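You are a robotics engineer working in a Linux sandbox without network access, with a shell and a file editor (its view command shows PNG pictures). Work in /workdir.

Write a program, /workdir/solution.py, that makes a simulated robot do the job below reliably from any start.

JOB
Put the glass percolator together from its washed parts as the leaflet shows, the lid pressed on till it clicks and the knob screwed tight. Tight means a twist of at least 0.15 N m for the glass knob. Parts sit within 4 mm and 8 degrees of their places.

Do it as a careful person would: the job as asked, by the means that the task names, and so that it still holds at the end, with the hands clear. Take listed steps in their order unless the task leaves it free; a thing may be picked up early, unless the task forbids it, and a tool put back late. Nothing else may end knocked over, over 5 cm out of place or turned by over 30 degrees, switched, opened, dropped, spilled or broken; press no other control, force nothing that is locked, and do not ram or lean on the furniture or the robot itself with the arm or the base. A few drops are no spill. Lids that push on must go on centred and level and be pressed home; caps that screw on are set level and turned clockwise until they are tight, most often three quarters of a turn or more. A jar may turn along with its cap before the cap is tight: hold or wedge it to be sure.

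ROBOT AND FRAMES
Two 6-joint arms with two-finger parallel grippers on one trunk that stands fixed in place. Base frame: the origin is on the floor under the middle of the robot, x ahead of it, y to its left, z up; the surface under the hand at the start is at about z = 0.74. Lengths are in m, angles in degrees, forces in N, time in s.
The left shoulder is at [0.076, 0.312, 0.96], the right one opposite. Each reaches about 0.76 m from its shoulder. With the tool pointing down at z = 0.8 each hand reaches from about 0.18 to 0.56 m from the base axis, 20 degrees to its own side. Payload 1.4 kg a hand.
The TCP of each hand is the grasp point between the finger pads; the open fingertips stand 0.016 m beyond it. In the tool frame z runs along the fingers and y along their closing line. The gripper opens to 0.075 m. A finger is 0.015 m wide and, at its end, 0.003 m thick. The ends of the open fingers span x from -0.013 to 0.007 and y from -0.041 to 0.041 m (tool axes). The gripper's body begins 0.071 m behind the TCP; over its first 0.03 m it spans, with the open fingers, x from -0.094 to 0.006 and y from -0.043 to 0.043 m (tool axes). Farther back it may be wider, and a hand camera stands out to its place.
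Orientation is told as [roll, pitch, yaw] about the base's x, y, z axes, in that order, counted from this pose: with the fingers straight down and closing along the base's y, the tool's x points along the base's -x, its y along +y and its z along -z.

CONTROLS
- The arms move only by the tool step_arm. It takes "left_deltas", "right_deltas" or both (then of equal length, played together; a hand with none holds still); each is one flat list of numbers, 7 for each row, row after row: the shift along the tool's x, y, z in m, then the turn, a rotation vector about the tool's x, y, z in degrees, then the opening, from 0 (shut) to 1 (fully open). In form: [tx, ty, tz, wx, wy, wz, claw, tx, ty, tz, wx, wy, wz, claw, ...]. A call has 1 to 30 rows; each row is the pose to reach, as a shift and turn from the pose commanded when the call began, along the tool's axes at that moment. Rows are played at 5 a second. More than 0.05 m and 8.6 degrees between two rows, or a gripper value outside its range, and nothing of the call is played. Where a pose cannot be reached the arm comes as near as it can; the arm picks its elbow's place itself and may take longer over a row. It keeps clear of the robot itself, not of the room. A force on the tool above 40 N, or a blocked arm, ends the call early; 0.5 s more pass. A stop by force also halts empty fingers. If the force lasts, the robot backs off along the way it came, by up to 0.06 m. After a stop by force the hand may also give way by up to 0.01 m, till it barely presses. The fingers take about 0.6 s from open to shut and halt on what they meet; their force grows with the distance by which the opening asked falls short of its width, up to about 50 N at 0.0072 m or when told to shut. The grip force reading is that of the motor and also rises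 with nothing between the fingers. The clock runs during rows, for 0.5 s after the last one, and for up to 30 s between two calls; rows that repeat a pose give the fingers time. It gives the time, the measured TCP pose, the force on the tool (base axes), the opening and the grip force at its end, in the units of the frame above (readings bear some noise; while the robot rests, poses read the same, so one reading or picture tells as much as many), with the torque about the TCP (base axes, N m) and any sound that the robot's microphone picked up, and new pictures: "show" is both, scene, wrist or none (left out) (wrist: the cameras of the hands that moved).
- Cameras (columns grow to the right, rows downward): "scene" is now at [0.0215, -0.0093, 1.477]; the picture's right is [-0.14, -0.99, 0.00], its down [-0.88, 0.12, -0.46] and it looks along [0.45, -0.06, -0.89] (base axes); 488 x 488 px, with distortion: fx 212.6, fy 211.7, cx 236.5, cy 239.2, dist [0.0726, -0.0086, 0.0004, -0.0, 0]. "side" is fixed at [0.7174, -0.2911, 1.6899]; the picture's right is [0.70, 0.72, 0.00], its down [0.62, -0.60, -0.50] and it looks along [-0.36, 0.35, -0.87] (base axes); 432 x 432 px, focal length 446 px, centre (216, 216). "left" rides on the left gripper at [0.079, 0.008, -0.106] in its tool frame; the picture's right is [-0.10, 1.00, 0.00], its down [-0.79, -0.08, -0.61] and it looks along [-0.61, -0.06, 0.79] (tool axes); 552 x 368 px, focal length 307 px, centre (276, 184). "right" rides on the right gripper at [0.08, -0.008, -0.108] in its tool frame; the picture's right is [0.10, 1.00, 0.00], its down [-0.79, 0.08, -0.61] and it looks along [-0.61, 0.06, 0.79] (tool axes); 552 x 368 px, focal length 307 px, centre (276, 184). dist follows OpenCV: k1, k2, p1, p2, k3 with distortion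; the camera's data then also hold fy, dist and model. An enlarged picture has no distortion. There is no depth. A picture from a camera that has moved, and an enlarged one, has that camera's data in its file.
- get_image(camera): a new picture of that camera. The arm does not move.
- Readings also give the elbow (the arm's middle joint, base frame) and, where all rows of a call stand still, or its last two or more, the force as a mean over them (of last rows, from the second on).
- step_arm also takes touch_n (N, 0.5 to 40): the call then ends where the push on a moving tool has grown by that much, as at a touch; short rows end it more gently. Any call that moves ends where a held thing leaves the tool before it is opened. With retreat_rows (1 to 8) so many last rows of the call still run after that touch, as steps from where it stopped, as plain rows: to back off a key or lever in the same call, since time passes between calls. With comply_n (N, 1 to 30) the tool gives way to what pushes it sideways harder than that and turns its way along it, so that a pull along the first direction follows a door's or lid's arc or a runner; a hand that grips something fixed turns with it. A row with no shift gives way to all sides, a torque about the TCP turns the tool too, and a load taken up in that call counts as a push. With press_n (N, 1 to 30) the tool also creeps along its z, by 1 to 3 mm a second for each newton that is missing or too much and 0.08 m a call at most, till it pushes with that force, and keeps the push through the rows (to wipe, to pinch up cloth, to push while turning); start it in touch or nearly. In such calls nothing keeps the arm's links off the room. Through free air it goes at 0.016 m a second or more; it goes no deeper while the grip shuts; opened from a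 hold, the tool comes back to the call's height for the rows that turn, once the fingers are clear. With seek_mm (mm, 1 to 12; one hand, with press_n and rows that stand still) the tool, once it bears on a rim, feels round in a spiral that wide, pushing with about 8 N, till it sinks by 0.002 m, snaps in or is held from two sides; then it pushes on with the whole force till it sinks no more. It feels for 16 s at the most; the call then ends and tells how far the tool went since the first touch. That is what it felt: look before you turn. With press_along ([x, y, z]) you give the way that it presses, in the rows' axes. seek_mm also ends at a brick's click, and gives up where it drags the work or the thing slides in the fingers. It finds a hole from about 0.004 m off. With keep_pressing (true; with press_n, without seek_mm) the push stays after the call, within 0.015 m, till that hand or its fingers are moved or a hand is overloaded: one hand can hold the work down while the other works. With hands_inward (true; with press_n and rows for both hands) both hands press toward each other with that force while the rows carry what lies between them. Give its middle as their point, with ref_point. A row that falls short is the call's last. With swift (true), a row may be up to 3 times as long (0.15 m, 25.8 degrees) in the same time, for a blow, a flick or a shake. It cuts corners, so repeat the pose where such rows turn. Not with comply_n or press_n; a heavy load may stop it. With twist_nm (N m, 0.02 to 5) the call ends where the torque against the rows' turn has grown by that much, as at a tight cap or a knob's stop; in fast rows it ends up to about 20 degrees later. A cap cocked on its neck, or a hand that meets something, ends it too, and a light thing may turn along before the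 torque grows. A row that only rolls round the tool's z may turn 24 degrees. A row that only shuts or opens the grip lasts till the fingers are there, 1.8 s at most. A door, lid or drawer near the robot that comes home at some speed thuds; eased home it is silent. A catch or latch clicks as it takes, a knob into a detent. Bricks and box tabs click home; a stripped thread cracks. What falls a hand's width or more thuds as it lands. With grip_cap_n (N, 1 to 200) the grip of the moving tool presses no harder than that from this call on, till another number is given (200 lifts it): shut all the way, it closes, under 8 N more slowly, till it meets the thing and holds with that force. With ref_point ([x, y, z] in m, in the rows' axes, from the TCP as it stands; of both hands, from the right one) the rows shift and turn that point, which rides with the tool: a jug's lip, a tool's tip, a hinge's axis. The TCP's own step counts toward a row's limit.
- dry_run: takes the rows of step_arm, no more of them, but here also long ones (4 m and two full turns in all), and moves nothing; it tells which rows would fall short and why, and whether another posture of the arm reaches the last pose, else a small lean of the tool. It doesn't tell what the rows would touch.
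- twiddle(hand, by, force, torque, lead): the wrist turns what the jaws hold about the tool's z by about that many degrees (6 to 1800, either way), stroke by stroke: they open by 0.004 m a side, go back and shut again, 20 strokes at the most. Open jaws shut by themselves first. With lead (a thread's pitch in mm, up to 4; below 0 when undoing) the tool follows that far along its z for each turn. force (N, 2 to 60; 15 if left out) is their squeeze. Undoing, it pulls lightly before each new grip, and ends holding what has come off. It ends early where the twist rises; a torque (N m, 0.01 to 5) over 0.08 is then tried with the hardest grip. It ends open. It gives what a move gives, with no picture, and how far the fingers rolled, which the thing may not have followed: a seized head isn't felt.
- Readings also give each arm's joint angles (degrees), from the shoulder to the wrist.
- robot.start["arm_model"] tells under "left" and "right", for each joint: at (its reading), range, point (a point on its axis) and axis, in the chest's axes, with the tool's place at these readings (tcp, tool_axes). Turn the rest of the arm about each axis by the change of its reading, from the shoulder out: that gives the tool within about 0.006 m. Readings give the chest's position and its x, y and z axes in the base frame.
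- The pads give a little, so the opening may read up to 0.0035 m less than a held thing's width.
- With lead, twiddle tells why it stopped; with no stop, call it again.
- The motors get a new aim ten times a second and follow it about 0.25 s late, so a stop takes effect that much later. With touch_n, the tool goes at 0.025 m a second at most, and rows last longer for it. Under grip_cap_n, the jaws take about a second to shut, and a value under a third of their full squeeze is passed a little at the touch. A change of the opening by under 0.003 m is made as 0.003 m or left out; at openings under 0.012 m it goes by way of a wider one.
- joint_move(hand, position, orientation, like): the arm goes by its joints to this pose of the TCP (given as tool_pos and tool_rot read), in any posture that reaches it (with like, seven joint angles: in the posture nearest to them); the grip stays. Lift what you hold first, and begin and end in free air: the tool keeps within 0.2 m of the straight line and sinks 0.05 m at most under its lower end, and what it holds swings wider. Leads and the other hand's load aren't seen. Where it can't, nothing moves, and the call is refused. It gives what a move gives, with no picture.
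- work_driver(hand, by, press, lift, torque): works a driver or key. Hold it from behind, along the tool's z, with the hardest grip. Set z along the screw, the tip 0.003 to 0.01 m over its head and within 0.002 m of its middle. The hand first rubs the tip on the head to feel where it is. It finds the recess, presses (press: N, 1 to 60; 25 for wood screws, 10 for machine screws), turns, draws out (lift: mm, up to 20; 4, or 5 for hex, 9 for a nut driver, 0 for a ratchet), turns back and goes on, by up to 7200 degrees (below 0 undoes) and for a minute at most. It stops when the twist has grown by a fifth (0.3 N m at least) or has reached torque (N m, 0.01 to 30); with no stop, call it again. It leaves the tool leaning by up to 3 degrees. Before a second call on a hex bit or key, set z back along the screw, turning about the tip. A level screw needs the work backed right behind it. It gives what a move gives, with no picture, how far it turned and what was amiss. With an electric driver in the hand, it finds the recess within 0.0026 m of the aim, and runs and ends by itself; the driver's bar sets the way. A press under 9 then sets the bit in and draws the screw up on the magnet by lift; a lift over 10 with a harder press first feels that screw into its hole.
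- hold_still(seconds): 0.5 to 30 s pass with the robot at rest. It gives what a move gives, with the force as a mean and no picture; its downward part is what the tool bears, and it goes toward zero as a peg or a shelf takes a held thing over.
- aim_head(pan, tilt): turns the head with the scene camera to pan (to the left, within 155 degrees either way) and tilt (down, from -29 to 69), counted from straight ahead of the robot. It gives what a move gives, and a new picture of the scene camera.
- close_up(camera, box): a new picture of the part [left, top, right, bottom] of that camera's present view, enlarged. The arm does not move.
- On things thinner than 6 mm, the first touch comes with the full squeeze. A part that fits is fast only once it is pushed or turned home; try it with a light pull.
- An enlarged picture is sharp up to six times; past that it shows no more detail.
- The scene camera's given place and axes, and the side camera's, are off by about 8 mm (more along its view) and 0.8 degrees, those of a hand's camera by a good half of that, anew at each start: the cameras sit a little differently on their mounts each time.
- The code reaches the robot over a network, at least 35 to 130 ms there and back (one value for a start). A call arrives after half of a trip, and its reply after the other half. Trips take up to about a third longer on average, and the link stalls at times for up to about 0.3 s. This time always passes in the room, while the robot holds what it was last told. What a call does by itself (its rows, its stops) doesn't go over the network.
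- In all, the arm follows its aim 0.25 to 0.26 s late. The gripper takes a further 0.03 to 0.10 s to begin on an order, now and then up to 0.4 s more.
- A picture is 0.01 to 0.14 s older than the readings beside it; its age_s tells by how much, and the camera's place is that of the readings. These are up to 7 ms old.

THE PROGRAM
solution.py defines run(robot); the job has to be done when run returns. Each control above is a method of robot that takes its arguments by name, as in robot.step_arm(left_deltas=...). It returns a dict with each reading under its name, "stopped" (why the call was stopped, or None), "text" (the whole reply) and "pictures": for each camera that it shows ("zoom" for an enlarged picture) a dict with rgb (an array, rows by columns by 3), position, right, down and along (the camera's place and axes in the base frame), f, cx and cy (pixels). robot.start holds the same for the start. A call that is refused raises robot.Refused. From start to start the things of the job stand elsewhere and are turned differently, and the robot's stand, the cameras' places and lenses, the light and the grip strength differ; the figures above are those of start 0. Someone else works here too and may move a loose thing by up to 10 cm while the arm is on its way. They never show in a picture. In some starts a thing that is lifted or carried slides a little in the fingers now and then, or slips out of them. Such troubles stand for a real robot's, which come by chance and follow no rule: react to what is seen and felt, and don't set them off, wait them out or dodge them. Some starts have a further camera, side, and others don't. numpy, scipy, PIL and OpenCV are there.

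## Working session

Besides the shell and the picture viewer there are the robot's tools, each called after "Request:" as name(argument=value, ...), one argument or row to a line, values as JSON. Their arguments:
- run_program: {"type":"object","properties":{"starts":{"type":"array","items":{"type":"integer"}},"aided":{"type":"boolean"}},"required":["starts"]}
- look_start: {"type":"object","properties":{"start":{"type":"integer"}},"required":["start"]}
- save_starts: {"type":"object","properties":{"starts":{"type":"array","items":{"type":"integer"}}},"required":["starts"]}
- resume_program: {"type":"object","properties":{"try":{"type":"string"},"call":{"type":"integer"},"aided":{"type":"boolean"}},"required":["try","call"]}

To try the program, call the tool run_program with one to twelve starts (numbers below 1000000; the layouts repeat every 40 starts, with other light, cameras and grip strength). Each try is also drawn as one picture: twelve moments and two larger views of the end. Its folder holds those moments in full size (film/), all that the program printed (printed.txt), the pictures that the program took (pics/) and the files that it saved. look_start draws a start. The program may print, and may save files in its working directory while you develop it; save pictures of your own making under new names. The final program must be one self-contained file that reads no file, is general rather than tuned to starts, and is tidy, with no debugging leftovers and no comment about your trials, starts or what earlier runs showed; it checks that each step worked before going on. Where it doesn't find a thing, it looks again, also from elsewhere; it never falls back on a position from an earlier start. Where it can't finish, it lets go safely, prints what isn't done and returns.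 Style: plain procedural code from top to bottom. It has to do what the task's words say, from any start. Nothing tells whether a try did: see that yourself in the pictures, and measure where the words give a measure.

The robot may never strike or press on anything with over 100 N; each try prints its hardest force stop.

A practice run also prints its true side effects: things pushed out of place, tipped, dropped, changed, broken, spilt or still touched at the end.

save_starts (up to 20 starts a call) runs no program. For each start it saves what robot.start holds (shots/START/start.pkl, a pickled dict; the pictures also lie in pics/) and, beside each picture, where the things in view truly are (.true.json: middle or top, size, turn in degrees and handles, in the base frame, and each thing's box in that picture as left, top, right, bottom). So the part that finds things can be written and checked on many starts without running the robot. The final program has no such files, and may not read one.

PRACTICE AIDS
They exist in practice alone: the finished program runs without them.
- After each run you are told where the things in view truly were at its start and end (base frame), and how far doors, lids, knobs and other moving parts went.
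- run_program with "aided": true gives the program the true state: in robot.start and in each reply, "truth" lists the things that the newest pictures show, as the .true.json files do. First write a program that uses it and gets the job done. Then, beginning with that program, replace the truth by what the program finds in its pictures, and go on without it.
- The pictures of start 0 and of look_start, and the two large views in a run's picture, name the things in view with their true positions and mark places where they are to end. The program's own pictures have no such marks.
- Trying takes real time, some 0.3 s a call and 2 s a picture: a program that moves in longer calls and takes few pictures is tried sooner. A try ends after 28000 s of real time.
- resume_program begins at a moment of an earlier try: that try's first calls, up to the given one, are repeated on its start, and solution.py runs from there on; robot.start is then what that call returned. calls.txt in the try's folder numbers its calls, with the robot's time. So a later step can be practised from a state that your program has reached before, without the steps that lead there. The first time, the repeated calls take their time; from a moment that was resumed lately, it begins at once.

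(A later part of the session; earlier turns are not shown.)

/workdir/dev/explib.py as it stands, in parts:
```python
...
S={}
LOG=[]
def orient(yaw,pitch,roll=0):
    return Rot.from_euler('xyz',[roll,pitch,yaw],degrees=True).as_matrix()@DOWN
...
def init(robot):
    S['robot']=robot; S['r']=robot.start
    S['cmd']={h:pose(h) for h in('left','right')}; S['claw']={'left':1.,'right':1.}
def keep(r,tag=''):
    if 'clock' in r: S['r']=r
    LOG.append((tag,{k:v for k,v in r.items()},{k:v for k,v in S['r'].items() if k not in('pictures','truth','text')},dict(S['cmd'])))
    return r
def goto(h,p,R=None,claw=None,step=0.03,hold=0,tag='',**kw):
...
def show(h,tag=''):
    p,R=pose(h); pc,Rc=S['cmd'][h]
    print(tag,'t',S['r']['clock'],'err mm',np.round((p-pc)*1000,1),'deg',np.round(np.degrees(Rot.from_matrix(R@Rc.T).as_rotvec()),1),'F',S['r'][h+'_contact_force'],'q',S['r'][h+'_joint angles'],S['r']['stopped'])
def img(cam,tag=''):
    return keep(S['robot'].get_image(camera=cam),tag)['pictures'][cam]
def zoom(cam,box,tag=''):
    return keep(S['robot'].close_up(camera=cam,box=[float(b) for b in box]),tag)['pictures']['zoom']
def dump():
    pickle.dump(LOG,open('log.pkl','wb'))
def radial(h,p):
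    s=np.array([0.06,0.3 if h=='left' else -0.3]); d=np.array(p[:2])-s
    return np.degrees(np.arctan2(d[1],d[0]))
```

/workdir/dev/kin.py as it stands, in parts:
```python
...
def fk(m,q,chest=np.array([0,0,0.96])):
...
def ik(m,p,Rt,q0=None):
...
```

```bash
cd /workdir; cat runs/$(ls runs | tail -1)/printed.txt | cut -c1-220
```

```text
{'stopped': None, 'text': 'left hand would fall short: row 1 (row 1: joint 4 at its end (1 is at the shoulder); short by 0.416 m and 0.0 degrees; no clear posture reaches the last pose from here)', 'left hand would fall 
arrive t 2.4 err mm [-5.2  1.8  7.1] deg [-0.3  0.5 -0.9] F [-0.4, 1.3, 0.1] q [16.1, 8.4, 0.0, 100.5, 51.4, 89.1, -1.0] None
1.178884744644165
still t 4.0 err mm [-2.4  0.5  7.7] deg [-0.6 -0.1 -0.7] F [-1.5, 0.7, 1.5] q [16.1, 8.4, 0.0, 100.6, 50.7, 89.1, -0.7] None
ax0 1 [397.6 200.5 956.7] t 4.7 err mm [-3.4  0.5  6.7] deg [-0.6 -0.  -0.7] F [-0.2, 1.3, 1.5] q [16.1, 8.6, 0.0, 100.6, 50.7, 89.1, -0.7] None
ax0 1 [397.6 200.6 955.4] t 5.5 err mm [-4.4  0.6  5.4] deg [-0.5  0.2 -0.7] F [-1.9, 1.4, 0.4] q [16.1, 8.8, 0.0, 100.6, 50.7, 89.1, -0.7] None
ax0 1 [397.6 200.4 954.7] t 6.3 err mm [-5.4  0.4  4.7] deg [-0.5  0.4 -0.7] F [-2.1, 1.0, -0.2] q [16.1, 8.9, 0.0, 100.6, 50.7, 89.1, -0.7] None
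ax0 1 [397.9 201.1 953.3] t 7.0 err mm [-6.1  1.1  3.3] deg [-0.4  0.5 -0.6] F [-2.1, 1.5, -0.8] q [16.0, 9.2, 0.0, 100.6, 50.7, 89.1, -0.7] None
ax0 1 [397.9 201.1 953.2] t 7.8 err mm [-7.1  1.1  3.2] deg [-0.4  0.5 -0.6] F [-2.9, 0.1, 0.1] q [16.0, 9.2, 0.0, 100.6, 50.7, 89.1, -0.7] None
ax0 1 [397.9 201.2 951.8] t 8.6 err mm [-8.1  1.2  1.8] deg [-0.4  0.7 -0.6] F [-2.2, 0.7, 0.1] q [16.0, 9.4, 0.0, 100.6, 50.7, 89.1, -0.8] None
ax0 1 [398.  201.5 950.6] t 9.3 err mm [-9.   1.5  0.6] deg [-0.3  0.9 -0.5] F [-3.0, 0.2, -1.2] q [15.9, 9.6, 0.0, 100.6, 50.6, 89.1, -0.8] None
ax0 1 [398.3 201.7 949.2] t 10.1 err mm [-9.7  1.7 -0.8] deg [-0.3  1.1 -0.5] F [-3.3, 0.8, -0.1] q [15.9, 9.9, 0.0, 100.6, 50.6, 89.1, -0.8] None
ax0 -1 [398.3 201.  949.3] t 10.8 err mm [-8.7  1.  -0.7] deg [-0.3  1.1 -0.6] F [-3.4, 1.3, -0.1] q [16.0, 9.9, 0.0, 100.5, 50.6, 89.1, -0.8] None
ax0 -1 [398.2 200.7 949.4] t 11.6 err mm [-7.8  0.7 -0.6] deg [-0.3  1.1 -0.6] F [-0.7, 0.7, -0.4] q [16.0, 9.9, 0.0, 100.5, 50.6, 89.1, -0.7] None
ax0 -1 [398.3 200.6 949.5] t 12.4 err mm [-6.7  0.6 -0.5] deg [-0.3  1.1 -0.6] F [-1.4, 0.3, -0.2] q [16.1, 9.8, 0.0, 100.5, 50.6, 89.1, -0.7] None
ax0 -1 [398.4 200.8 949.6] t 13.1 err mm [-5.6  0.8 -0.4] deg [-0.3  1.1 -0.6] F [0.1, 0.3, -0.2] q [16.0, 9.8, 0.0, 100.5, 50.7, 89.1, -0.7] None
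ax0 -1 [398.3 200.4 950. ] t 13.9 err mm [-4.7  0.4  0. ] deg [-0.3  1.  -0.6] F [-0.6, 0.6, -0.5] q [16.1, 9.8, 0.0, 100.5, 50.7, 89.2, -0.7] None
ax0 -1 [398.2 200.2 950.1] t 14.7 err mm [-3.8  0.2  0.1] deg [-0.3  1.  -0.7] F [0.4, 0.5, 0.4] q [16.1, 9.8, 0.0, 100.5, 50.7, 89.2, -0.7] None
ax0 -1 [398.2 200.2 950.2] t 15.4 err mm [-2.8  0.2  0.2] deg [-0.3  1.  -0.7] F [1.5, -0.4, 0.8] q [16.1, 9.8, 0.0, 100.5, 50.7, 89.2, -0.7] None
ax0 -1 [398.1 200.1 950.2] t 16.2 err mm [-1.9  0.1  0.2] deg [-0.3  1.  -0.7] F [1.9, -0.6, 0.9] q [16.1, 9.8, 0.0, 100.5, 50.7, 89.2, -0.7] None
ax0 -1 [398.  200.1 950.3] t 17.0 err mm [-1.   0.1  0.3] deg [-0.3  1.  -0.7] F [2.0, -0.3, 1.3] q [16.2, 9.8, 0.0, 100.5, 50.7, 89.2, -0.7] None
ax0 -1 [398.  200.  950.2] t 17.7 err mm [0.  0.  0.2] deg [-0.3  1.  -0.7] F [1.7, -0.3, 0.8] q [16.2, 9.8, 0.0, 100.5, 50.7, 89.2, -0.7] None
ax0 -1 [396.8 200.4 948.7] t 18.5 err mm [-0.2  0.4 -1.3] deg [-0.2  1.2 -0.7] F [2.6, -0.2, 0.8] q [16.2, 9.8, 0.0, 100.8, 50.6, 89.2, -0.7] None
ax0 -1 [395.5 200.4 946.8] t 19.3 err mm [-0.5  0.4 -3.2] deg [-0.1  1.5 -0.5] F [2.6, -0.8, 1.2] q [16.2, 9.7, 0.0, 101.2, 50.4, 89.2, -0.5] None
ax0 -1 [394.8 200.5 946.6] t 20.0 err mm [-0.2  0.5 -3.4] deg [-0.2  1.6 -0.5] F [2.8, 0.1, 0.5] q [16.2, 9.7, 0.0, 101.3, 50.4, 89.2, -0.4] None
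ax0 -1 [393.8 200.6 945.2] t 20.8 err mm [-0.2  0.6 -4.8] deg [-0.1  1.8 -0.5] F [3.7, -0.2, 0.7] q [16.2, 9.7, 0.0, 101.6, 50.4, 89.2, -0.4] None
ax0 1 [393.3 200.7 944.7] t 21.6 err mm [-1.7  0.7 -5.3] deg [-0.1  1.9 -0.5] F [2.6, 0.5, 0.6] q [16.2, 9.7, 0.0, 101.7, 50.4, 89.2, -0.4] None
ax0 1 [393.4 200.8 944.5] t 22.3 err mm [-2.6  0.8 -5.5] deg [-0.1  1.9 -0.5] F [2.0, -0.2, 0.6] q [16.2, 9.7, 0.0, 101.7, 50.4, 89.2, -0.4] None
ax0 1 [393.4 200.8 944.4] t 23.1 err mm [-3.6  0.8 -5.6] deg [-0.1  1.9 -0.5] F [1.7, -0.3, 0.0] q [16.3, 9.7, 0.0, 101.8, 50.3, 89.2, -0.4] None
ax0 1 [393.4 200.9 944.4] t 23.9 err mm [-4.6  0.9 -5.6] deg [-0.1  1.9 -0.5] F [0.5, 0.4, 0.0] q [16.2, 9.7, 0.0, 101.8, 50.3, 89.2, -0.4] None
ax0 1 [393.5 200.9 944.3] t 24.6 err mm [-5.5  0.9 -5.7] deg [-0.1  1.9 -0.5] F [0.1, -0.2, -0.6] q [16.2, 9.7, 0.0, 101.8, 50.3, 89.2, -0.5] None
ax0 1 [393.5 200.9 944.3] t 25.4 err mm [-6.5  0.9 -5.7] deg [-0.1  1.9 -0.5] F [-0.1, 0.3, -0.3] q [16.2, 9.7, 0.0, 101.8, 50.3, 89.2, -0.5] None
ax1 1 [393.7 201.3 944.3] t 26.1 err mm [-6.3  0.3 -5.7] deg [-0.1  1.9 -0.5] F [0.5, 0.2, -0.7] q [16.2, 9.7, 0.0, 101.8, 50.3, 89.2, -0.5] None
ax1 1 [393.8 201.9 944.3] t 26.9 err mm [-6.2 -0.1 -5.7] deg [-0.1  1.9 -0.4] F [0.2, 0.8, -0.2] q [16.0, 9.7, 0.0, 101.7, 50.3, 89.2, -0.5] None
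ax1 1 [393.9 202.3 944.4] t 27.7 err mm [-6.1 -0.7 -5.6] deg [-0.1  1.8 -0.3] F [0.4, -0.6, -0.5] q [16.0, 9.7, 0.0, 101.7, 50.3, 89.2, -0.5] None
ax1 1 [394.1 202.6 944.5] t 28.4 err mm [-5.9 -1.4 -5.5] deg [-0.1  1.8 -0.3] F [0.1, -0.7, 0.2] q [15.9, 9.7, 0.0, 101.7, 50.3, 89.2, -0.5] None
ax1 1 [394.2 202.9 944.5] t 29.2 err mm [-5.8 -2.1 -5.5] deg [-0.1  1.8 -0.3] F [0.2, -0.3, -0.1] q [15.9, 9.7, 0.0, 101.7, 50.3, 89.2, -0.6] None
ax1 1 [394.3 203.1 944.6] t 30.0 err mm [-5.7 -2.9 -5.4] deg [-0.1  1.8 -0.3] F [-0.2, -0.3, -0.2] q [15.8, 9.7, 0.0, 101.7, 50.3, 89.2, -0.6] None
ax1 1 [394.5 203.7 944.7] t 30.7 err mm [-5.5 -3.3 -5.3] deg [-0.1  1.8 -0.2] F [1.1, -2.2, 0.3] q [15.8, 9.7, 0.0, 101.7, 50.3, 89.2, -0.6] None
ax1 1 [394.8 205.  944.5] t 31.5 err mm [-5.2 -3.  -5.5] deg [-0.1  1.8 -0.1] F [0.6, -1.0, -0.4] q [15.5, 9.7, 0.0, 101.7, 50.3, 89.1, -0.7] None
ax1 -1 [394.8 204.9 944.5] t 32.2 err mm [-5.2 -2.1 -5.5] deg [-0.1  1.8 -0.1] F [1.2, -0.2, 0.6] q [15.5, 9.7, 0.0, 101.7, 50.3, 89.2, -0.7] None
ax1 -1 [394.8 204.8 944.4] t 33.0 err mm [-5.2 -1.2 -5.6] deg [-0.1  1.8 -0.1] F [0.1, 0.1, 0.3] q [15.6, 9.7, 0.0, 101.7, 50.3, 89.2, -0.7] None
ax1 -1 [394.8 204.3 944.7] t 33.8 err mm [-5.2 -0.7 -5.3] deg [-0.1  1.8 -0.1] F [-0.3, -0.3, 0.5] q [15.6, 9.7, 0.0, 101.7, 50.3, 89.2, -0.7] None
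ax1 -1 [394.7 204.1 944.8] t 34.5 err mm [-5.3  0.1 -5.2] deg [-0.1  1.8 -0.2] F [0.6, -0.6, -0.1] q [15.7, 9.7, 0.0, 101.7, 50.3, 89.2, -0.7] None
ax1 -1 [394.6 203.4 944.7] t 35.3 err mm [-5.4  0.4 -5.3] deg [-0.1  1.8 -0.3] F [0.1, -0.4, -0.8] q [15.8, 9.7, 0.0, 101.7, 50.3, 89.2, -0.6] None
ax1 -1 [394.5 203.1 944.8] t 36.1 err mm [-5.5  1.1 -5.2] deg [-0.1  1.7 -0.3] F [-0.2, 0.6, -0.1] q [15.9, 9.7, 0.0, 101.7, 50.3, 89.2, -0.6] None
ax1 -1 [394.6 202.6 944.8] t 36.8 err mm [-5.4  1.6 -5.2] deg [-0.1  1.7 -0.3] F [0.3, -0.1, 0.1] q [15.9, 9.7, 0.0, 101.7, 50.3, 89.2, -0.6] None
ax1 -1 [394.6 202.4 944.7] t 37.6 err mm [-5.4  2.4 -5.3] deg [-0.1  1.7 -0.3] F [-0.1, 0.3, -0.6] q [15.9, 9.7, 0.0, 101.7, 50.2, 89.2, -0.6] None
ax1 -1 [394.4 201.8 944.9] t 38.4 err mm [-5.6  2.8 -5.1] deg [-0.1  1.7 -0.4] F [-1.7, 1.0, -0.6] q [16.0, 9.7, 0.0, 101.7, 50.2, 89.2, -0.5] None
ax1 -1 [394.2 201.3 945.1] t 39.1 err mm [-5.8  3.3 -4.9] deg [-0.1  1.7 -0.4] F [0.5, 0.9, -1.1] q [16.1, 9.7, 0.0, 101.7, 50.2, 89.2, -0.5] None
ax1 -1 [394.2 200.4 945. ] t 39.9 err mm [-5.8  3.4 -5. ] deg [-0.1  1.7 -0.4] F [-1.1, 0.8, -0.7] q [16.3, 9.7, 0.0, 101.7, 50.2, 89.2, -0.4] None
ax1 -1 [393.9 199.7 945.2] t 40.7 err mm [-6.1  3.7 -4.8] deg [-0.2  1.7 -0.4] F [-0.5, 1.4, -0.5] q [16.4, 9.7, 0.0, 101.6, 50.2, 89.2, -0.2] None
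ax1 -1 [393.5 198.1 945.2] t 41.4 err mm [-6.5  3.1 -4.8] deg [-0.2  1.7 -0.5] F [-0.3, 1.4, -0.9] q [16.6, 9.7, 0.0, 101.6, 50.2, 89.3, -0.1] None
ax1 -1 [393.3 197.4 945. ] t 42.2 err mm [-6.7  3.4 -5. ] deg [-0.2  1.6 -0.5] F [-0.3, 1.0, -1.1] q [16.8, 9.7, 0.0, 101.6, 50.2, 89.3, 0.1] None
ax1 1 [393.4 197.3 945.2] t 43.0 err mm [-6.6  2.3 -4.8] deg [-0.2  1.6 -0.5] F [-0.2, -0.1, -0.2] q [16.8, 9.7, 0.0, 101.6, 50.2, 89.3, 0.1] None
ax1 1 [393.5 197.3 945.3] t 43.7 err mm [-6.5  1.3 -4.7] deg [-0.2  1.6 -0.5] F [-0.3, 0.4, -0.8] q [16.8, 9.7, 0.0, 101.6, 50.2, 89.3, 0.1] None
ax1 1 [393.6 197.4 945.3] t 44.5 err mm [-6.4  0.4 -4.7] deg [-0.2  1.6 -0.5] F [-0.9, -0.1, 0.0] q [16.8, 9.7, 0.0, 101.6, 50.2, 89.3, 0.1] None
ax1 1 [393.7 197.7 945.4] t 45.2 err mm [-6.3 -0.3 -4.6] deg [-0.2  1.6 -0.4] F [-0.7, 0.3, 0.3] q [16.7, 9.7, 0.0, 101.6, 50.2, 89.3, 0.1] None
ax1 1 [394.2 198.6 945.7] t 46.0 err mm [-5.8 -0.4 -4.3] deg [-0.2  1.6 -0.3] F [-0.4, 0.4, -0.8] q [16.6, 9.7, 0.0, 101.6, 50.2, 89.3, 0.0] None
ax1 1 [394.4 199.1 945.8] t 46.8 err mm [-5.6 -0.9 -4.2] deg [-0.2  1.5 -0.3] F [-0.1, 0.3, 0.0] q [16.5, 9.7, 0.0, 101.6, 50.2, 89.3, 0.0] None
ax2 1 [394.2 199.1 945.8] t 47.5 err mm [-5.8 -0.9 -5.2] deg [-0.2  1.5 -0.3] F [-0.3, -0.3, 0.4] q [16.5, 9.7, 0.0, 101.5, 50.2, 89.3, 0.0] None
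ax2 1 [394.2 199.2 945.9] t 48.3 err mm [-5.8 -0.8 -6.1] deg [-0.2  1.5 -0.3] F [-0.3, 0.8, -0.8] q [16.4, 9.7, 0.0, 101.5, 50.2, 89.3, 0.0] None
ax2 1 [394.3 199.2 946. ] t 49.0 err mm [-5.7 -0.8 -7. ] deg [-0.2  1.5 -0.2] F [-0.7, 0.1, 0.5] q [16.4, 9.7, 0.0, 101.5, 50.2, 89.3, 0.0] None
ax2 1 [394.4 199.2 946.2] t 49.8 err mm [-5.6 -0.8 -7.8] deg [-0.2  1.5 -0.2] F [-0.2, -0.1, -1.1] q [16.4, 9.7, 0.0, 101.5, 50.3, 89.3, 0.0] None
ax2 1 [394.5 199.2 946.3] t 50.6 err mm [-5.5 -0.8 -8.7] deg [-0.2  1.5 -0.2] F [-2.1, -0.1, -0.7] q [16.4, 9.7, 0.0, 101.5, 50.2, 89.3, 0.0] None
ax2 1 [394.6 199.4 946.3] t 51.4 err mm [-5.4 -0.6 -9.7] deg [-0.3  1.4 -0.2] F [-0.4, -0.1, -1.5] q [16.4, 9.7, 0.0, 101.4, 50.3, 89.3, 0.0] None
ax2 1 [394.7 199.4 946.4] t 52.1 err mm [ -5.3  -0.6 -10.6] deg [-0.3  1.4 -0.2] F [-1.7, 0.4, -1.8] q [16.4, 9.6, 0.0, 101.4, 50.3, 89.3, 0.0] None
ax2 1 [396.2 198.7 948. ] t 52.9 err mm [ -3.8  -1.3 -10. ] deg [-0.4  1.1 -0.2] F [-1.9, 0.5, -1.8] q [16.4, 9.6, 0.0, 101.1, 50.3, 89.3, 0.0] None
ax2 -1 [396.3 198.6 948. ] t 53.6 err mm [-3.7 -1.4 -9. ] deg [-0.4  1.1 -0.2] F [-1.6, 0.8, -1.8] q [16.4, 9.6, 0.0, 101.1, 50.3, 89.3, 0.0] None
ax2 -1 [396.4 198.6 948.1] t 54.4 err mm [-3.6 -1.4 -7.9] deg [-0.4  1.1 -0.2] F [-1.4, 0.0, -0.3] q [16.4, 9.6, 0.0, 101.1, 50.3, 89.3, 0.0] None
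ax2 -1 [396.4 198.5 948.2] t 55.2 err mm [-3.6 -1.5 -6.8] deg [-0.3  1.1 -0.3] F [0.0, -0.2, -0.8] q [16.4, 9.6, 0.0, 101.1, 50.3, 89.3, 0.0] None
ax2 -1 [396.4 198.5 948.2] t 55.9 err mm [-3.6 -1.5 -5.8] deg [-0.3  1.1 -0.3] F [0.0, -0.1, -0.4] q [16.5, 9.6, 0.0, 101.1, 50.3, 89.3, 0.0] None
ax2 -1 [396.5 198.5 948.1] t 56.7 err mm [-3.5 -1.5 -4.9] deg [-0.4  1.  -0.3] F [-0.7, -0.6, -0.1] q [16.4, 9.6, 0.0, 101.1, 50.2, 89.3, 0.0] None
ax2 -1 [396.6 198.5 948.2] t 57.5 err mm [-3.4 -1.5 -3.8] deg [-0.4  1.  -0.3] F [-0.5, 0.4, -0.8] q [16.4, 9.6, 0.0, 101.1, 50.2, 89.3, 0.0] None
ax2 -1 [396.6 198.5 948.3] t 58.2 err mm [-3.4 -1.5 -2.7] deg [-0.4  1.  -0.3] F [1.0, -0.3, -0.2] q [16.4, 9.6, 0.0, 101.1, 50.2, 89.3, 0.0] None
ax2 -1 [396.6 198.6 948.2] t 59.0 err mm [-3.4 -1.4 -1.8] deg [-0.4  1.  -0.2] F [0.6, 0.6, 0.5] q [16.4, 9.6, 0.0, 101.1, 50.2, 89.3, 0.0] None
ax2 -1 [396.7 198.6 948.1] t 59.7 err mm [-3.3 -1.4 -0.9] deg [-0.4  1.  -0.2] F [-0.1, -0.1, 0.4] q [16.4, 9.6, 0.0, 101.1, 50.2, 89.3, 0.0] None
ax2 -1 [396.7 198.6 948.1] t 60.5 err mm [-3.3 -1.4  0.1] deg [-0.4  1.  -0.2] F [-0.5, -0.6, 0.0] q [16.4, 9.6, 0.0, 101.1, 50.2, 89.3, 0.0] None
ax2 -1 [396.9 198.8 947.9] t 61.3 err mm [-3.1 -1.2  0.9] deg [-0.4  1.  -0.2] F [0.1, -0.4, 1.4] q [16.4, 9.6, 0.0, 101.1, 50.1, 89.3, 0.0] None
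ax2 -1 [397.9 198.5 948.2] t 62.0 err mm [-2.1 -1.5  2.2] deg [-0.5  0.8 -0.2] F [1.2, -0.8, 0.4] q [16.4, 9.6, 0.0, 101.1, 49.9, 89.3, 0.0] None
ax2 -1 [398.6 198.2 948.3] t 62.8 err mm [-1.4 -1.8  3.3] deg [-0.5  0.7 -0.3] F [1.2, 0.0, 1.1] q [16.4, 9.6, 0.0, 101.1, 49.7, 89.3, 0.0] None
ax2 -1 [399.  197.8 948.3] t 63.6 err mm [-1.  -2.2  4.3] deg [-0.5  0.5 -0.3] F [0.8, -0.7, 0.7] q [16.5, 9.6, 0.0, 101.2, 49.5, 89.3, 0.0] None
ax2 1 [398.9 197.7 948.3] t 64.3 err mm [-1.1 -2.3  3.3] deg [-0.5  0.5 -0.3] F [1.2, -0.8, 1.4] q [16.5, 9.6, 0.0, 101.2, 49.5, 89.3, 0.0] None
ax2 1 [398.9 197.7 948.3] t 65.1 err mm [-1.1 -2.3  2.3] deg [-0.5  0.5 -0.3] F [0.9, 0.1, 1.0] q [16.5, 9.6, 0.0, 101.2, 49.5, 89.3, 0.0] None
ax2 1 [398.8 197.7 948.3] t 65.8 err mm [-1.2 -2.3  1.3] deg [-0.5  0.5 -0.3] F [-0.2, 0.1, 0.8] q [16.5, 9.6, 0.0, 101.2, 49.5, 89.3, 0.0] None
ax2 1 [398.8 197.7 948.3] t 66.6 err mm [-1.2 -2.3  0.3] deg [-0.5  0.6 -0.3] F [0.7, -0.8, -0.4] q [16.5, 9.6, 0.0, 101.2, 49.5, 89.3, 0.0] None
ax2 1 [398.8 197.7 948.3] t 67.4 err mm [-1.2 -2.3 -0.7] deg [-0.5  0.6 -0.3] F [0.9, 0.0, -0.4] q [16.5, 9.6, 0.0, 101.2, 49.5, 89.3, 0.0] None
ax2 1 [398.8 197.7 948.3] t 68.1 err mm [-1.2 -2.3 -1.7] deg [-0.5  0.6 -0.3] F [0.9, 0.5, 0.4] q [16.5, 9.6, 0.0, 101.2, 49.5, 89.3, 0.0] None
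29.92223572731018
dict_keys(['stopped', 'text', 'taken', 'truth', 'pictures']) taken
30.412220001220703
dict_keys(['stopped', 'text', '6.00 times; it has an f, cx and cy of its own', 'truth', 'pictures']) 6.00 times; it has an f, cx and cy of its own {'position': array([0.2942, 0.2371, 1.0231]), 'right': array([0.3738, 0.9
30.72058081626892
dict_keys(['stopped', 'text', '3.68 times; it has an f, cx and cy of its own', 'truth', 'pictures']) 3.68 times; it has an f, cx and cy of its own {'position': array([0.2942, 0.2371, 1.0231]), 'right': array([0.3738, 0.9
```

```bash
cd /workdir; cat dev/explib.py > solution.py; cat >> solution.py <<'EOF'
def proj(p,X):
    d=np.array(X)-p['position']; z=d@p['along']
    return np.array([p['cx']+p['f']*d@p['right']/z, p['cy']+p['f']*d@p['down']/z]),z
def run(robot):
    init(robot)
    T={t['name']:t for t in robot.start['truth']}
    for h,names in (('left',['sealing ring','spreader plate','brass collar','basket spring','pump stem']),('right',['percolator pot','pot lid','coffee basket','mesh filter','glass knob'])):
        for n in names:
            t=T[n]; c=np.array(t['centre'])
            for pitch in (-15,-42):
                big=n in('pump stem','percolator pot')
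                R=orient(radial(h,c),pitch)
                view=R@np.array([-0.6,0,0.8])
                P=c-view*(0.13 if big else 0.075)+np.array([0,0,0.035 if not big else 0.06])
                if n=='basket spring': P=P+np.array([0,0,0.0])
                p0=S['cmd'][h][0]
                goto(h,[p0[0],p0[1],0.96]); goto(h,[P[0],P[1],0.96],R); goto(h,P,hold=4); show(h,n)
                p=img(h,f'{n} {pitch} full')
                uv,z=proj(p,c); r=max(t['size'])*p['f']/z*0.6+28
                uv=np.clip(uv,[r*1.5 if r<184 else 276,min(r,184)],[552-r*1.5 if r<184 else 276,368-min(r,184)])
                r=min(r,184)
                zoom(h,[uv[0]-r*1.5,uv[1]-r,uv[0]+r*1.5,uv[1]+r],f'{n} {pitch} zoom')
        p0=S['cmd'][h][0]
        goto(h,[p0[0],p0[1],0.96]); P=[0.3,0.45*(1 if h=='left' else -1),0.96]; goto(h,P,orient(radial(h,P),0))
    # look at the grippers
    goto('left',[0.36,0.05,0.98],orient(-90,0),hold=3); show('left')
    for k,(yaw,claw) in enumerate(((0,1),(0,0),(-90,0),(-90,1))):
        goto('left',[0.36,0.08,0.98],orient(yaw,0),claw=claw,hold=4); show('left')
        R=orient(90,-50); goto('right',[0.36,-0.13,0.97],R,hold=3); show('right')
        img('right',f'grip {k}'); img('left',f'own {k}')
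    dump()
EOF
```

```text
(no output)
```

Request:
run_program(
  starts=[4],
  aided=true,
)

```text
start 4: the program ran to its end; ended at 145 s after 121 calls; force stops 1, the hardest at 57 N; side effects: none; picture: runs/006_start4/film.png
truly, at the start (base frame, m): percolator pot middle [0.404, -0.108, 0.806], turned 115.0 degrees; pump stem middle [0.501, 0.248, 0.811], turned -145.0 degrees; basket spring middle [0.477, 0.184, 0.749], turned 28.0 degrees; brass collar middle [0.614, 0.113, 0.744], turned -98.0 degrees; coffee basket middle [0.461, -0.354, 0.758], turned -25.0 degrees; mesh filter middle [0.58, -0.495, 0.75], turned 136.0 degrees; spreader plate middle [0.544, 0.011, 0.748], turned 111.0 degrees; sealing ring middle [0.332, 0.061, 0.762], turned -88.0 degrees; pot lid middle [0.575, -0.229, 0.756], turned 69.0 degrees; glass knob middle [0.381, -0.474, 0.754], turned -82.0 degrees; draining board middle [0.33, 0.111, 0.75], turned -88.0 degrees
truly, at the end (base frame, m): percolator pot middle [0.404, -0.107, 0.806], turned 115.0 degrees; pump stem middle [0.501, 0.248, 0.811], turned -145.0 degrees; basket spring middle [0.477, 0.184, 0.749], turned 28.0 degrees; brass collar middle [0.614, 0.113, 0.744], turned -98.0 degrees; coffee basket middle [0.461, -0.354, 0.758], turned -25.0 degrees; mesh filter middle [0.58, -0.495, 0.75], turned 136.0 degrees; spreader plate middle [0.544, 0.011, 0.748], turned 111.0 degrees; sealing ring middle [0.332, 0.061, 0.762], turned -88.0 degrees; pot lid middle [0.575, -0.229, 0.756], turned 69.0 degrees; glass knob middle [0.381, -0.474, 0.754], turned -82.0 degrees; draining board middle [0.33, 0.111, 0.75], turned -88.0 degrees
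0.6] None
percolator pot t 68.5 err mm [-1.2  1.5  4.8] deg [0.2 0.1 0.8] F [-1.4, -0.7, 1.1] q [29.2, -26.2, 0.0, 151.6, 12.6, 89.3, -0.4] None
pot lid t 74.3 err mm [ 0.1  5.1 12.4] deg [ 0.9 -0.8  1.5] F [0.5, -0.4, 2.0] q [8.2, 41.4, 0.0, 77.3, 45.4, 88.9, -0.9] None
pot lid t 80.0 err mm [2.6 3.7 9.9] deg [ 0.4 -0.6  1.3] F [0.1, 0.2, 1.2] q [8.0, 26.3, 0.0, 121.3, -10.2, 89.1, -0.6] None
coffee basket t 85.8 err mm [2.2 2.  8.6] deg [ 0.5 -0.8  0.1] F [0.5, 0.6, 0.9] q [-7.6, 18.3, 0.0, 113.8, 32.2, 89.5, 0.1] None
coffee basket t 91.4 err mm [1.4 1.9 4.8] deg [ 0.4 -0.1  0.4] F [-0.8, -0.7, 1.5] q [-7.6, 7.1, 0.0, 149.8, -18.9, 89.5, 0.1] None
mesh filter t 97.9 err mm [ 2.6  1.5 13. ] deg [-0.1 -1.1  0.3] F [0.9, 0.0, 0.4] q [-20.4, 50.9, 0.0, 61.8, 51.2, 89.7, -0.1] None
mesh filter t 103.6 err mm [3.1 1.  9.5] deg [-0.1 -0.6  0.4] F [0.8, -0.5, 1.1] q [-20.4, 33.1, 0.0, 111.7, -7.4, 89.8, -0.1] None
glass knob t 109.8 err mm [2.1 1.1 6.7] deg [-0.1 -0.5  0. ] F [-0.3, 0.2, 1.5] q [-28.2, 11.2, 0.0, 124.5, 28.7, 89.8, 0.2] None
glass knob t 114.8 err mm [-10.7   2.9  13.4] deg [ 2.   4.8 -1.2] F [2.3, -0.1, -0.7] q [-28.3, -3.6, 0.0, 155.5, -8.7, 91.3, 0.7] stopped in row 8 (right hand): the force on the tool passed its limit at 57 N (the readings are from after the stop) (hand on the robot's body); the commanded pose is now the measured one
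 t 123.4 err mm [-27.1   2.7  14.5] deg [-4.4 -6.3 -1.3] F [-2.5, 3.3, -0.9] q [47.7, 21.4, 0.0, 75.5, 75.5, 91.7, -43.7] None
 t 127.4 err mm [-24.5   1.4   7.9] deg [-1.7 -5.5 -3.3] F [2.8, -2.1, 1.5] q [35.4, 21.0, 0.0, 77.1, 76.5, 91.6, 32.0] None
 t 132.4 err mm [-2.6 -7.8 19.5] deg [ 0.5  5.5 -1.8] F [-2.0, 0.2, 0.0] q [11.3, 6.4, 0.0, 102.1, 61.3, 40.1, -69.6] None
 t 134.6 err mm [-24.5   2.    8. ] deg [-1.6 -5.4 -3.1] F [1.7, -2.4, 0.3] q [35.3, 20.9, 0.0, 77.2, 76.5, 91.6, 32.1] None
 t 136.0 err mm [-2.3 -7.5 19.8] deg [ 0.5  5.4 -1.7] F [-2.2, -0.3, -0.8] q [11.3, 6.4, 0.0, 102.0, 61.2, 40.1, -69.6] None
 t 140.1 err mm [-25.1   3.6   7.1] deg [-1.9 -4.6 -1. ] F [2.9, -2.4, 1.2] q [44.3, 19.2, 0.0, 80.3, 75.8, 91.8, -46.8] None
 t 141.4 err mm [-1.7 -7.2 20.2] deg [ 0.6  5.3 -1.7] F [-1.9, -0.5, -0.6] q [11.4, 6.5, 0.0, 101.9, 61.2, 40.1, -69.6] None
 t 143.5 err mm [-25.3   3.5   6.9] deg [-1.9 -4.6 -1.1] F [1.7, -1.5, 0.9] q [44.3, 19.2, 0.0, 80.4, 75.8, 91.8, -46.8] None
 t 144.9 err mm [-1.5 -7.  20.4] deg [ 0.6  5.2 -1.7] F [-2.9, -0.4, -0.8] q [11.4, 6.5, 0.0, 101.8, 61.2, 40.1, -69.6] None
```

```bash
cd /workdir; D=runs/$(ls runs | tail -1); python3 - $D <<'EOF'
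import pickle,sys,numpy as np
from PIL import Image
L=pickle.load(open(sys.argv[1]+'/log.pkl','rb'))
def sheet(ims,name,n=4):
    while len(ims)%n: ims.append(ims[0]*0)
    Image.fromarray(np.vstack([np.hstack(ims[i:i+n]) for i in range(0,len(ims),n)])).save(name)
sheet([list(r['pictures'].values())[0]['rgb'] for t,r,_,_ in L if t.endswith('zoom')],'tmp/a.png')
sheet([list(r['pictures'].values())[0]['rgb'] for t,r,_,_ in L if t.startswith(('grip','own'))],'tmp/b.png')
EOF
```

```text
(no output)
```

View /workdir/tmp/a.png

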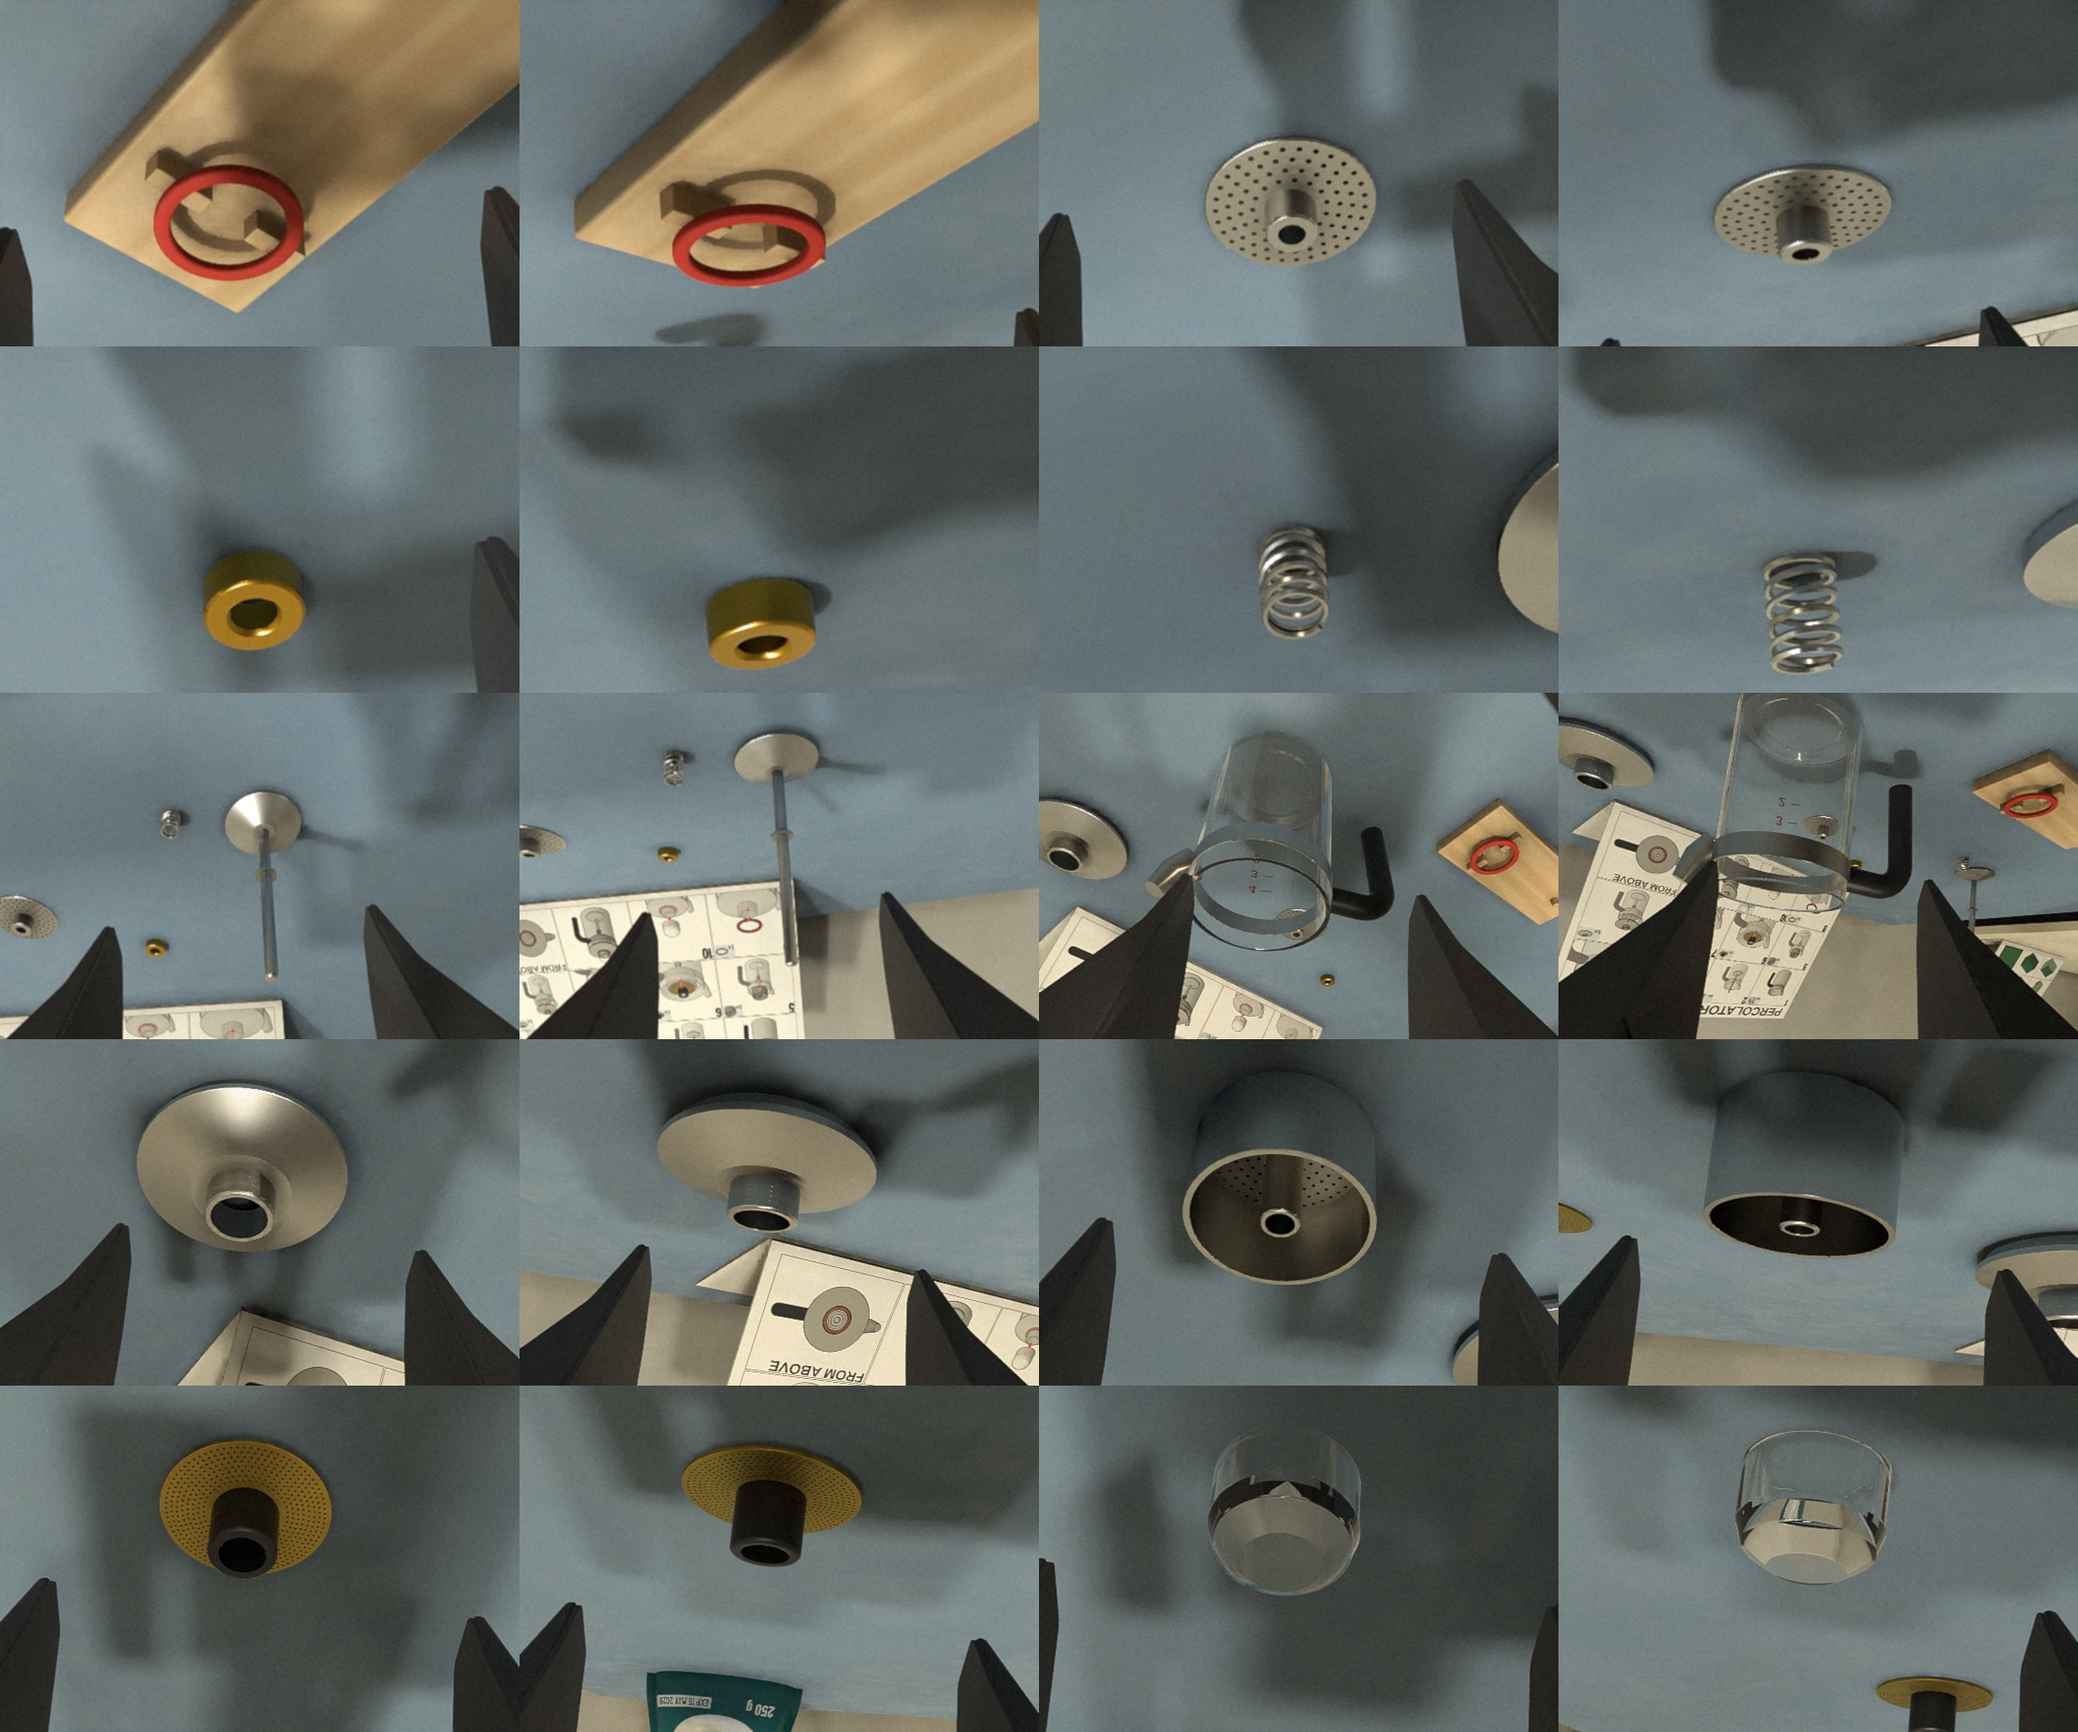

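View /workdir/tmp/b.png

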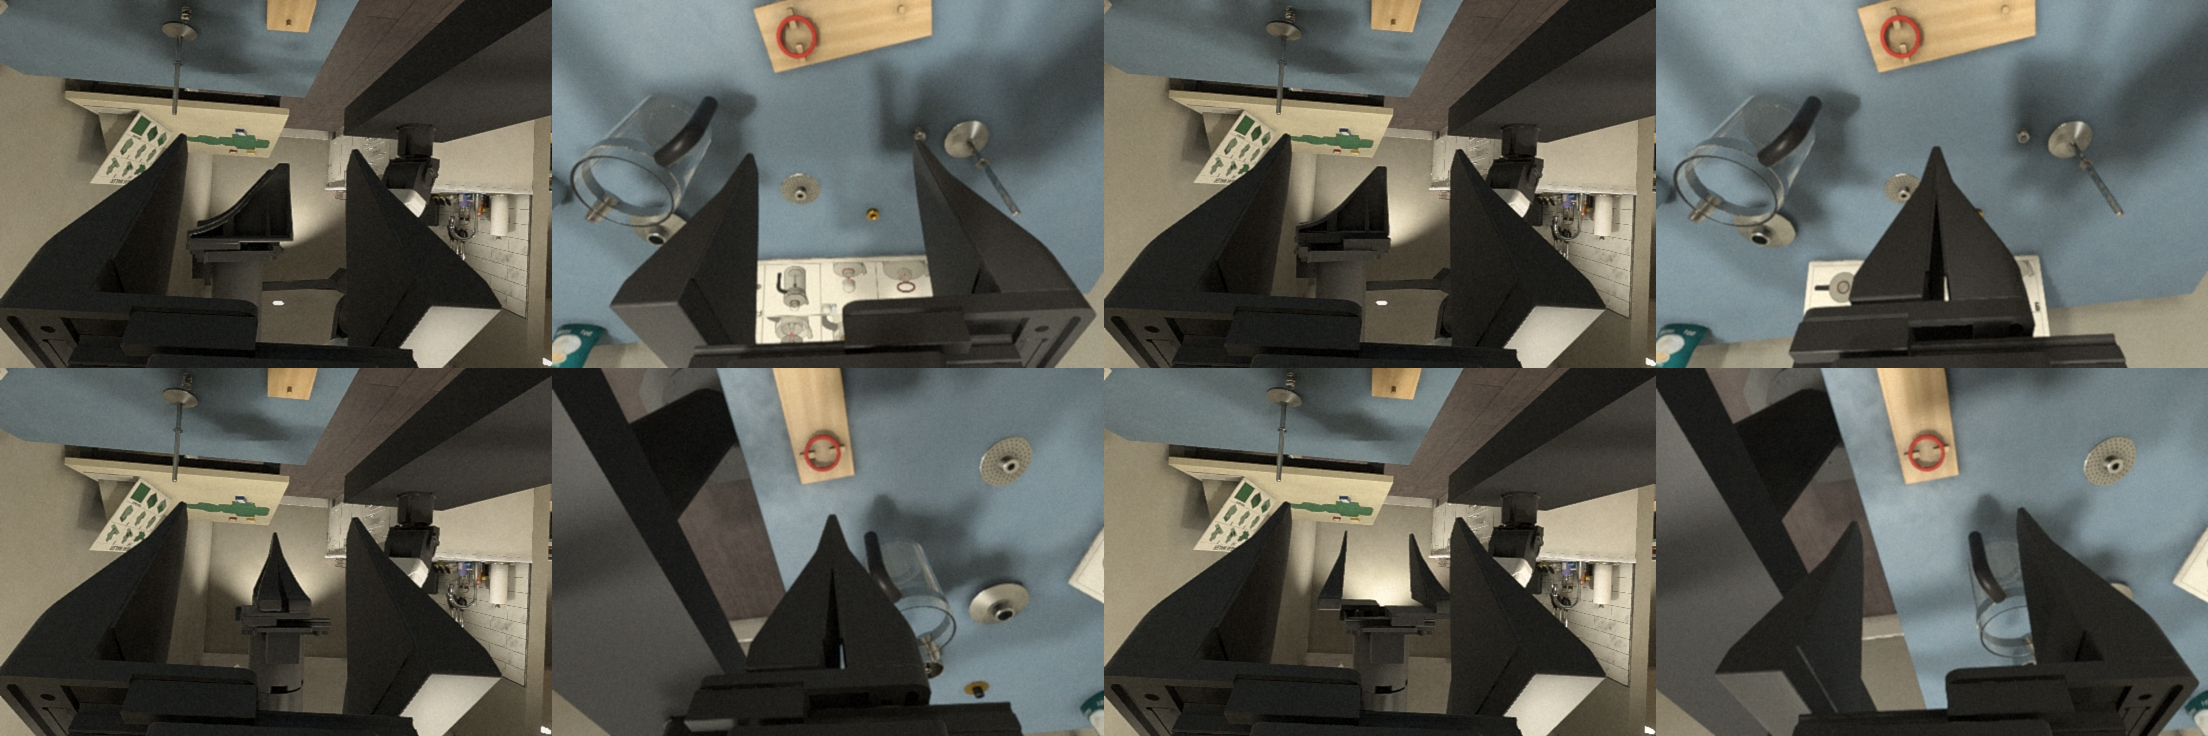

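```bash
cd /workdir; python3 - <<'EOF'
import pickle,sys,numpy as np
sys.path.insert(0,'dev')
from kin import *
L=pickle.load(open('runs/006_start4/log.pkl','rb'))
st=pickle.load(open('shots/4/start.pkl','rb'))
for h in ('left','right'):
    m=st['arm_model'][h]; E=[]
    for t,r,s,c in L:
        if 'clock' in r:
            p,R,_,_=fk(m,s[h+'_joint angles'])
            e=s[h+'_tool_rot']; Rm=orient(e[2],e[1],e[0])
            E.append(np.r_[(p-s[h+'_tool_pos'])*1000,np.degrees(Rot.from_matrix(R@Rm.T).as_rotvec())])
    E=np.array(E); print(h,E.mean(0).round(2),E.std(0).round(2),np.abs(E).max(0).round(2))
    # canonical zero pose
    p,R,ax,pts=fk(m,[0,0,0,90,90,90,0]); print(p.round(4),R.round(3),ax.round(3),pts.round(4),sep='\n')
EOF
cat dev/explib.py > solution.py; sed -n '/^def fk/,/^def orient/p' dev/kin.py | head -n -1 >> solution.py; cat >> solution.py <<'EOF'
def gotoq(h,qs,tag='',**kw):
    m=S['robot'].start['arm_model'][h]
    p0,R0=S['cmd'][h]; rows=[]
    for q in qs:
        p,R,_,_=fk(m,q)
        rows+=[*(R0.T@(p-p0)),*np.degrees(Rot.from_matrix(R0.T@R).as_rotvec()),S['claw'][h]]
    S['cmd'][h]=(p,R); S['q']=np.array(q)
    r=keep(S['robot'].step_arm(**{h+'_deltas':[float(x) for x in rows]},**kw),tag)
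    LOG[-1][1]['qcmd']=np.array(q)
    return r
def run(robot):
    init(robot)
    h='right'; m=robot.start['arm_model'][h]
    P=np.array([0.42,-0.12,0.96]); R=orient(radial(h,P),-20)
    goto(h,P,R); q0,ok=ik(m,P,R)
    for j in (0,1,3,4,5,6):
        gotoq(h,[q0]*4)
        off=[-3,-3]+list(np.arange(-2.0,2.01,0.2))+list(np.arange(1.8,-1.61,-0.2))
        for o in off:
            q=q0.copy(); q[j]+=o
            gotoq(h,[q],tag=f'step {j}')
            zoom(h,[186,20,366,140],f'pic {j}')
    for k in range(6):
        keep(robot.hold_still(seconds=5),'still'); zoom(h,[186,20,366,140],f'pic still')
    dump()
EOF
```

```text
left [ 0.03 -0.07 -0.05  0.    0.01 -0.01] [0.21 0.24 0.25 0.05 0.05 0.05] [0.5  0.71 0.77 0.13 0.09 0.12]
[0.281  0.2999 1.0437]
[[-1.  0. -0.]
 [ 0.  1.  0.]
 [ 0.  0. -1.]]
[[ 0.  0. -1.]
 [ 0.  1.  0.]
 [ 0.  0.  0.]
 [ 0.  1.  0.]
 [ 0.  1.  0.]
 [ 1. -0. -0.]
 [ 0. -0.  1.]]
[[0.06   0.3    0.9191]
 [0.0799 0.3    0.96  ]
 [0.0799 0.3    0.96  ]
 [0.08   0.3    1.224 ]
 [0.325  0.3    1.284 ]
 [0.3645 0.3    1.21  ]
 [0.325  0.3    1.1747]]
right [ 0.22  0.02  0.11 -0.02 -0.02  0.04] [0.22 0.18 0.22 0.04 0.04 0.07] [0.52 0.51 0.53 0.08 0.12 0.12]
[ 0.281  -0.3     1.0437]
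[[-1. -0.  0.]
 [-0.  1.  0.]
 [-0.  0. -1.]]
[[ 0.  0.  1.]
 [ 0.  1.  0.]
 [ 0.  0.  0.]
 [ 0.  1. -0.]
 [ 0.  1.  0.]
 [-1.  0. -0.]
 [ 0.  0. -1.]]
[[ 0.06   -0.3     0.9191]
 [ 0.08   -0.3     0.96  ]
 [ 0.08   -0.3     0.96  ]
 [ 0.08   -0.3     1.224 ]
 [ 0.325  -0.3     1.284 ]
 [ 0.3645 -0.3     1.21  ]
 [ 0.3251 -0.3     1.1746]]
```

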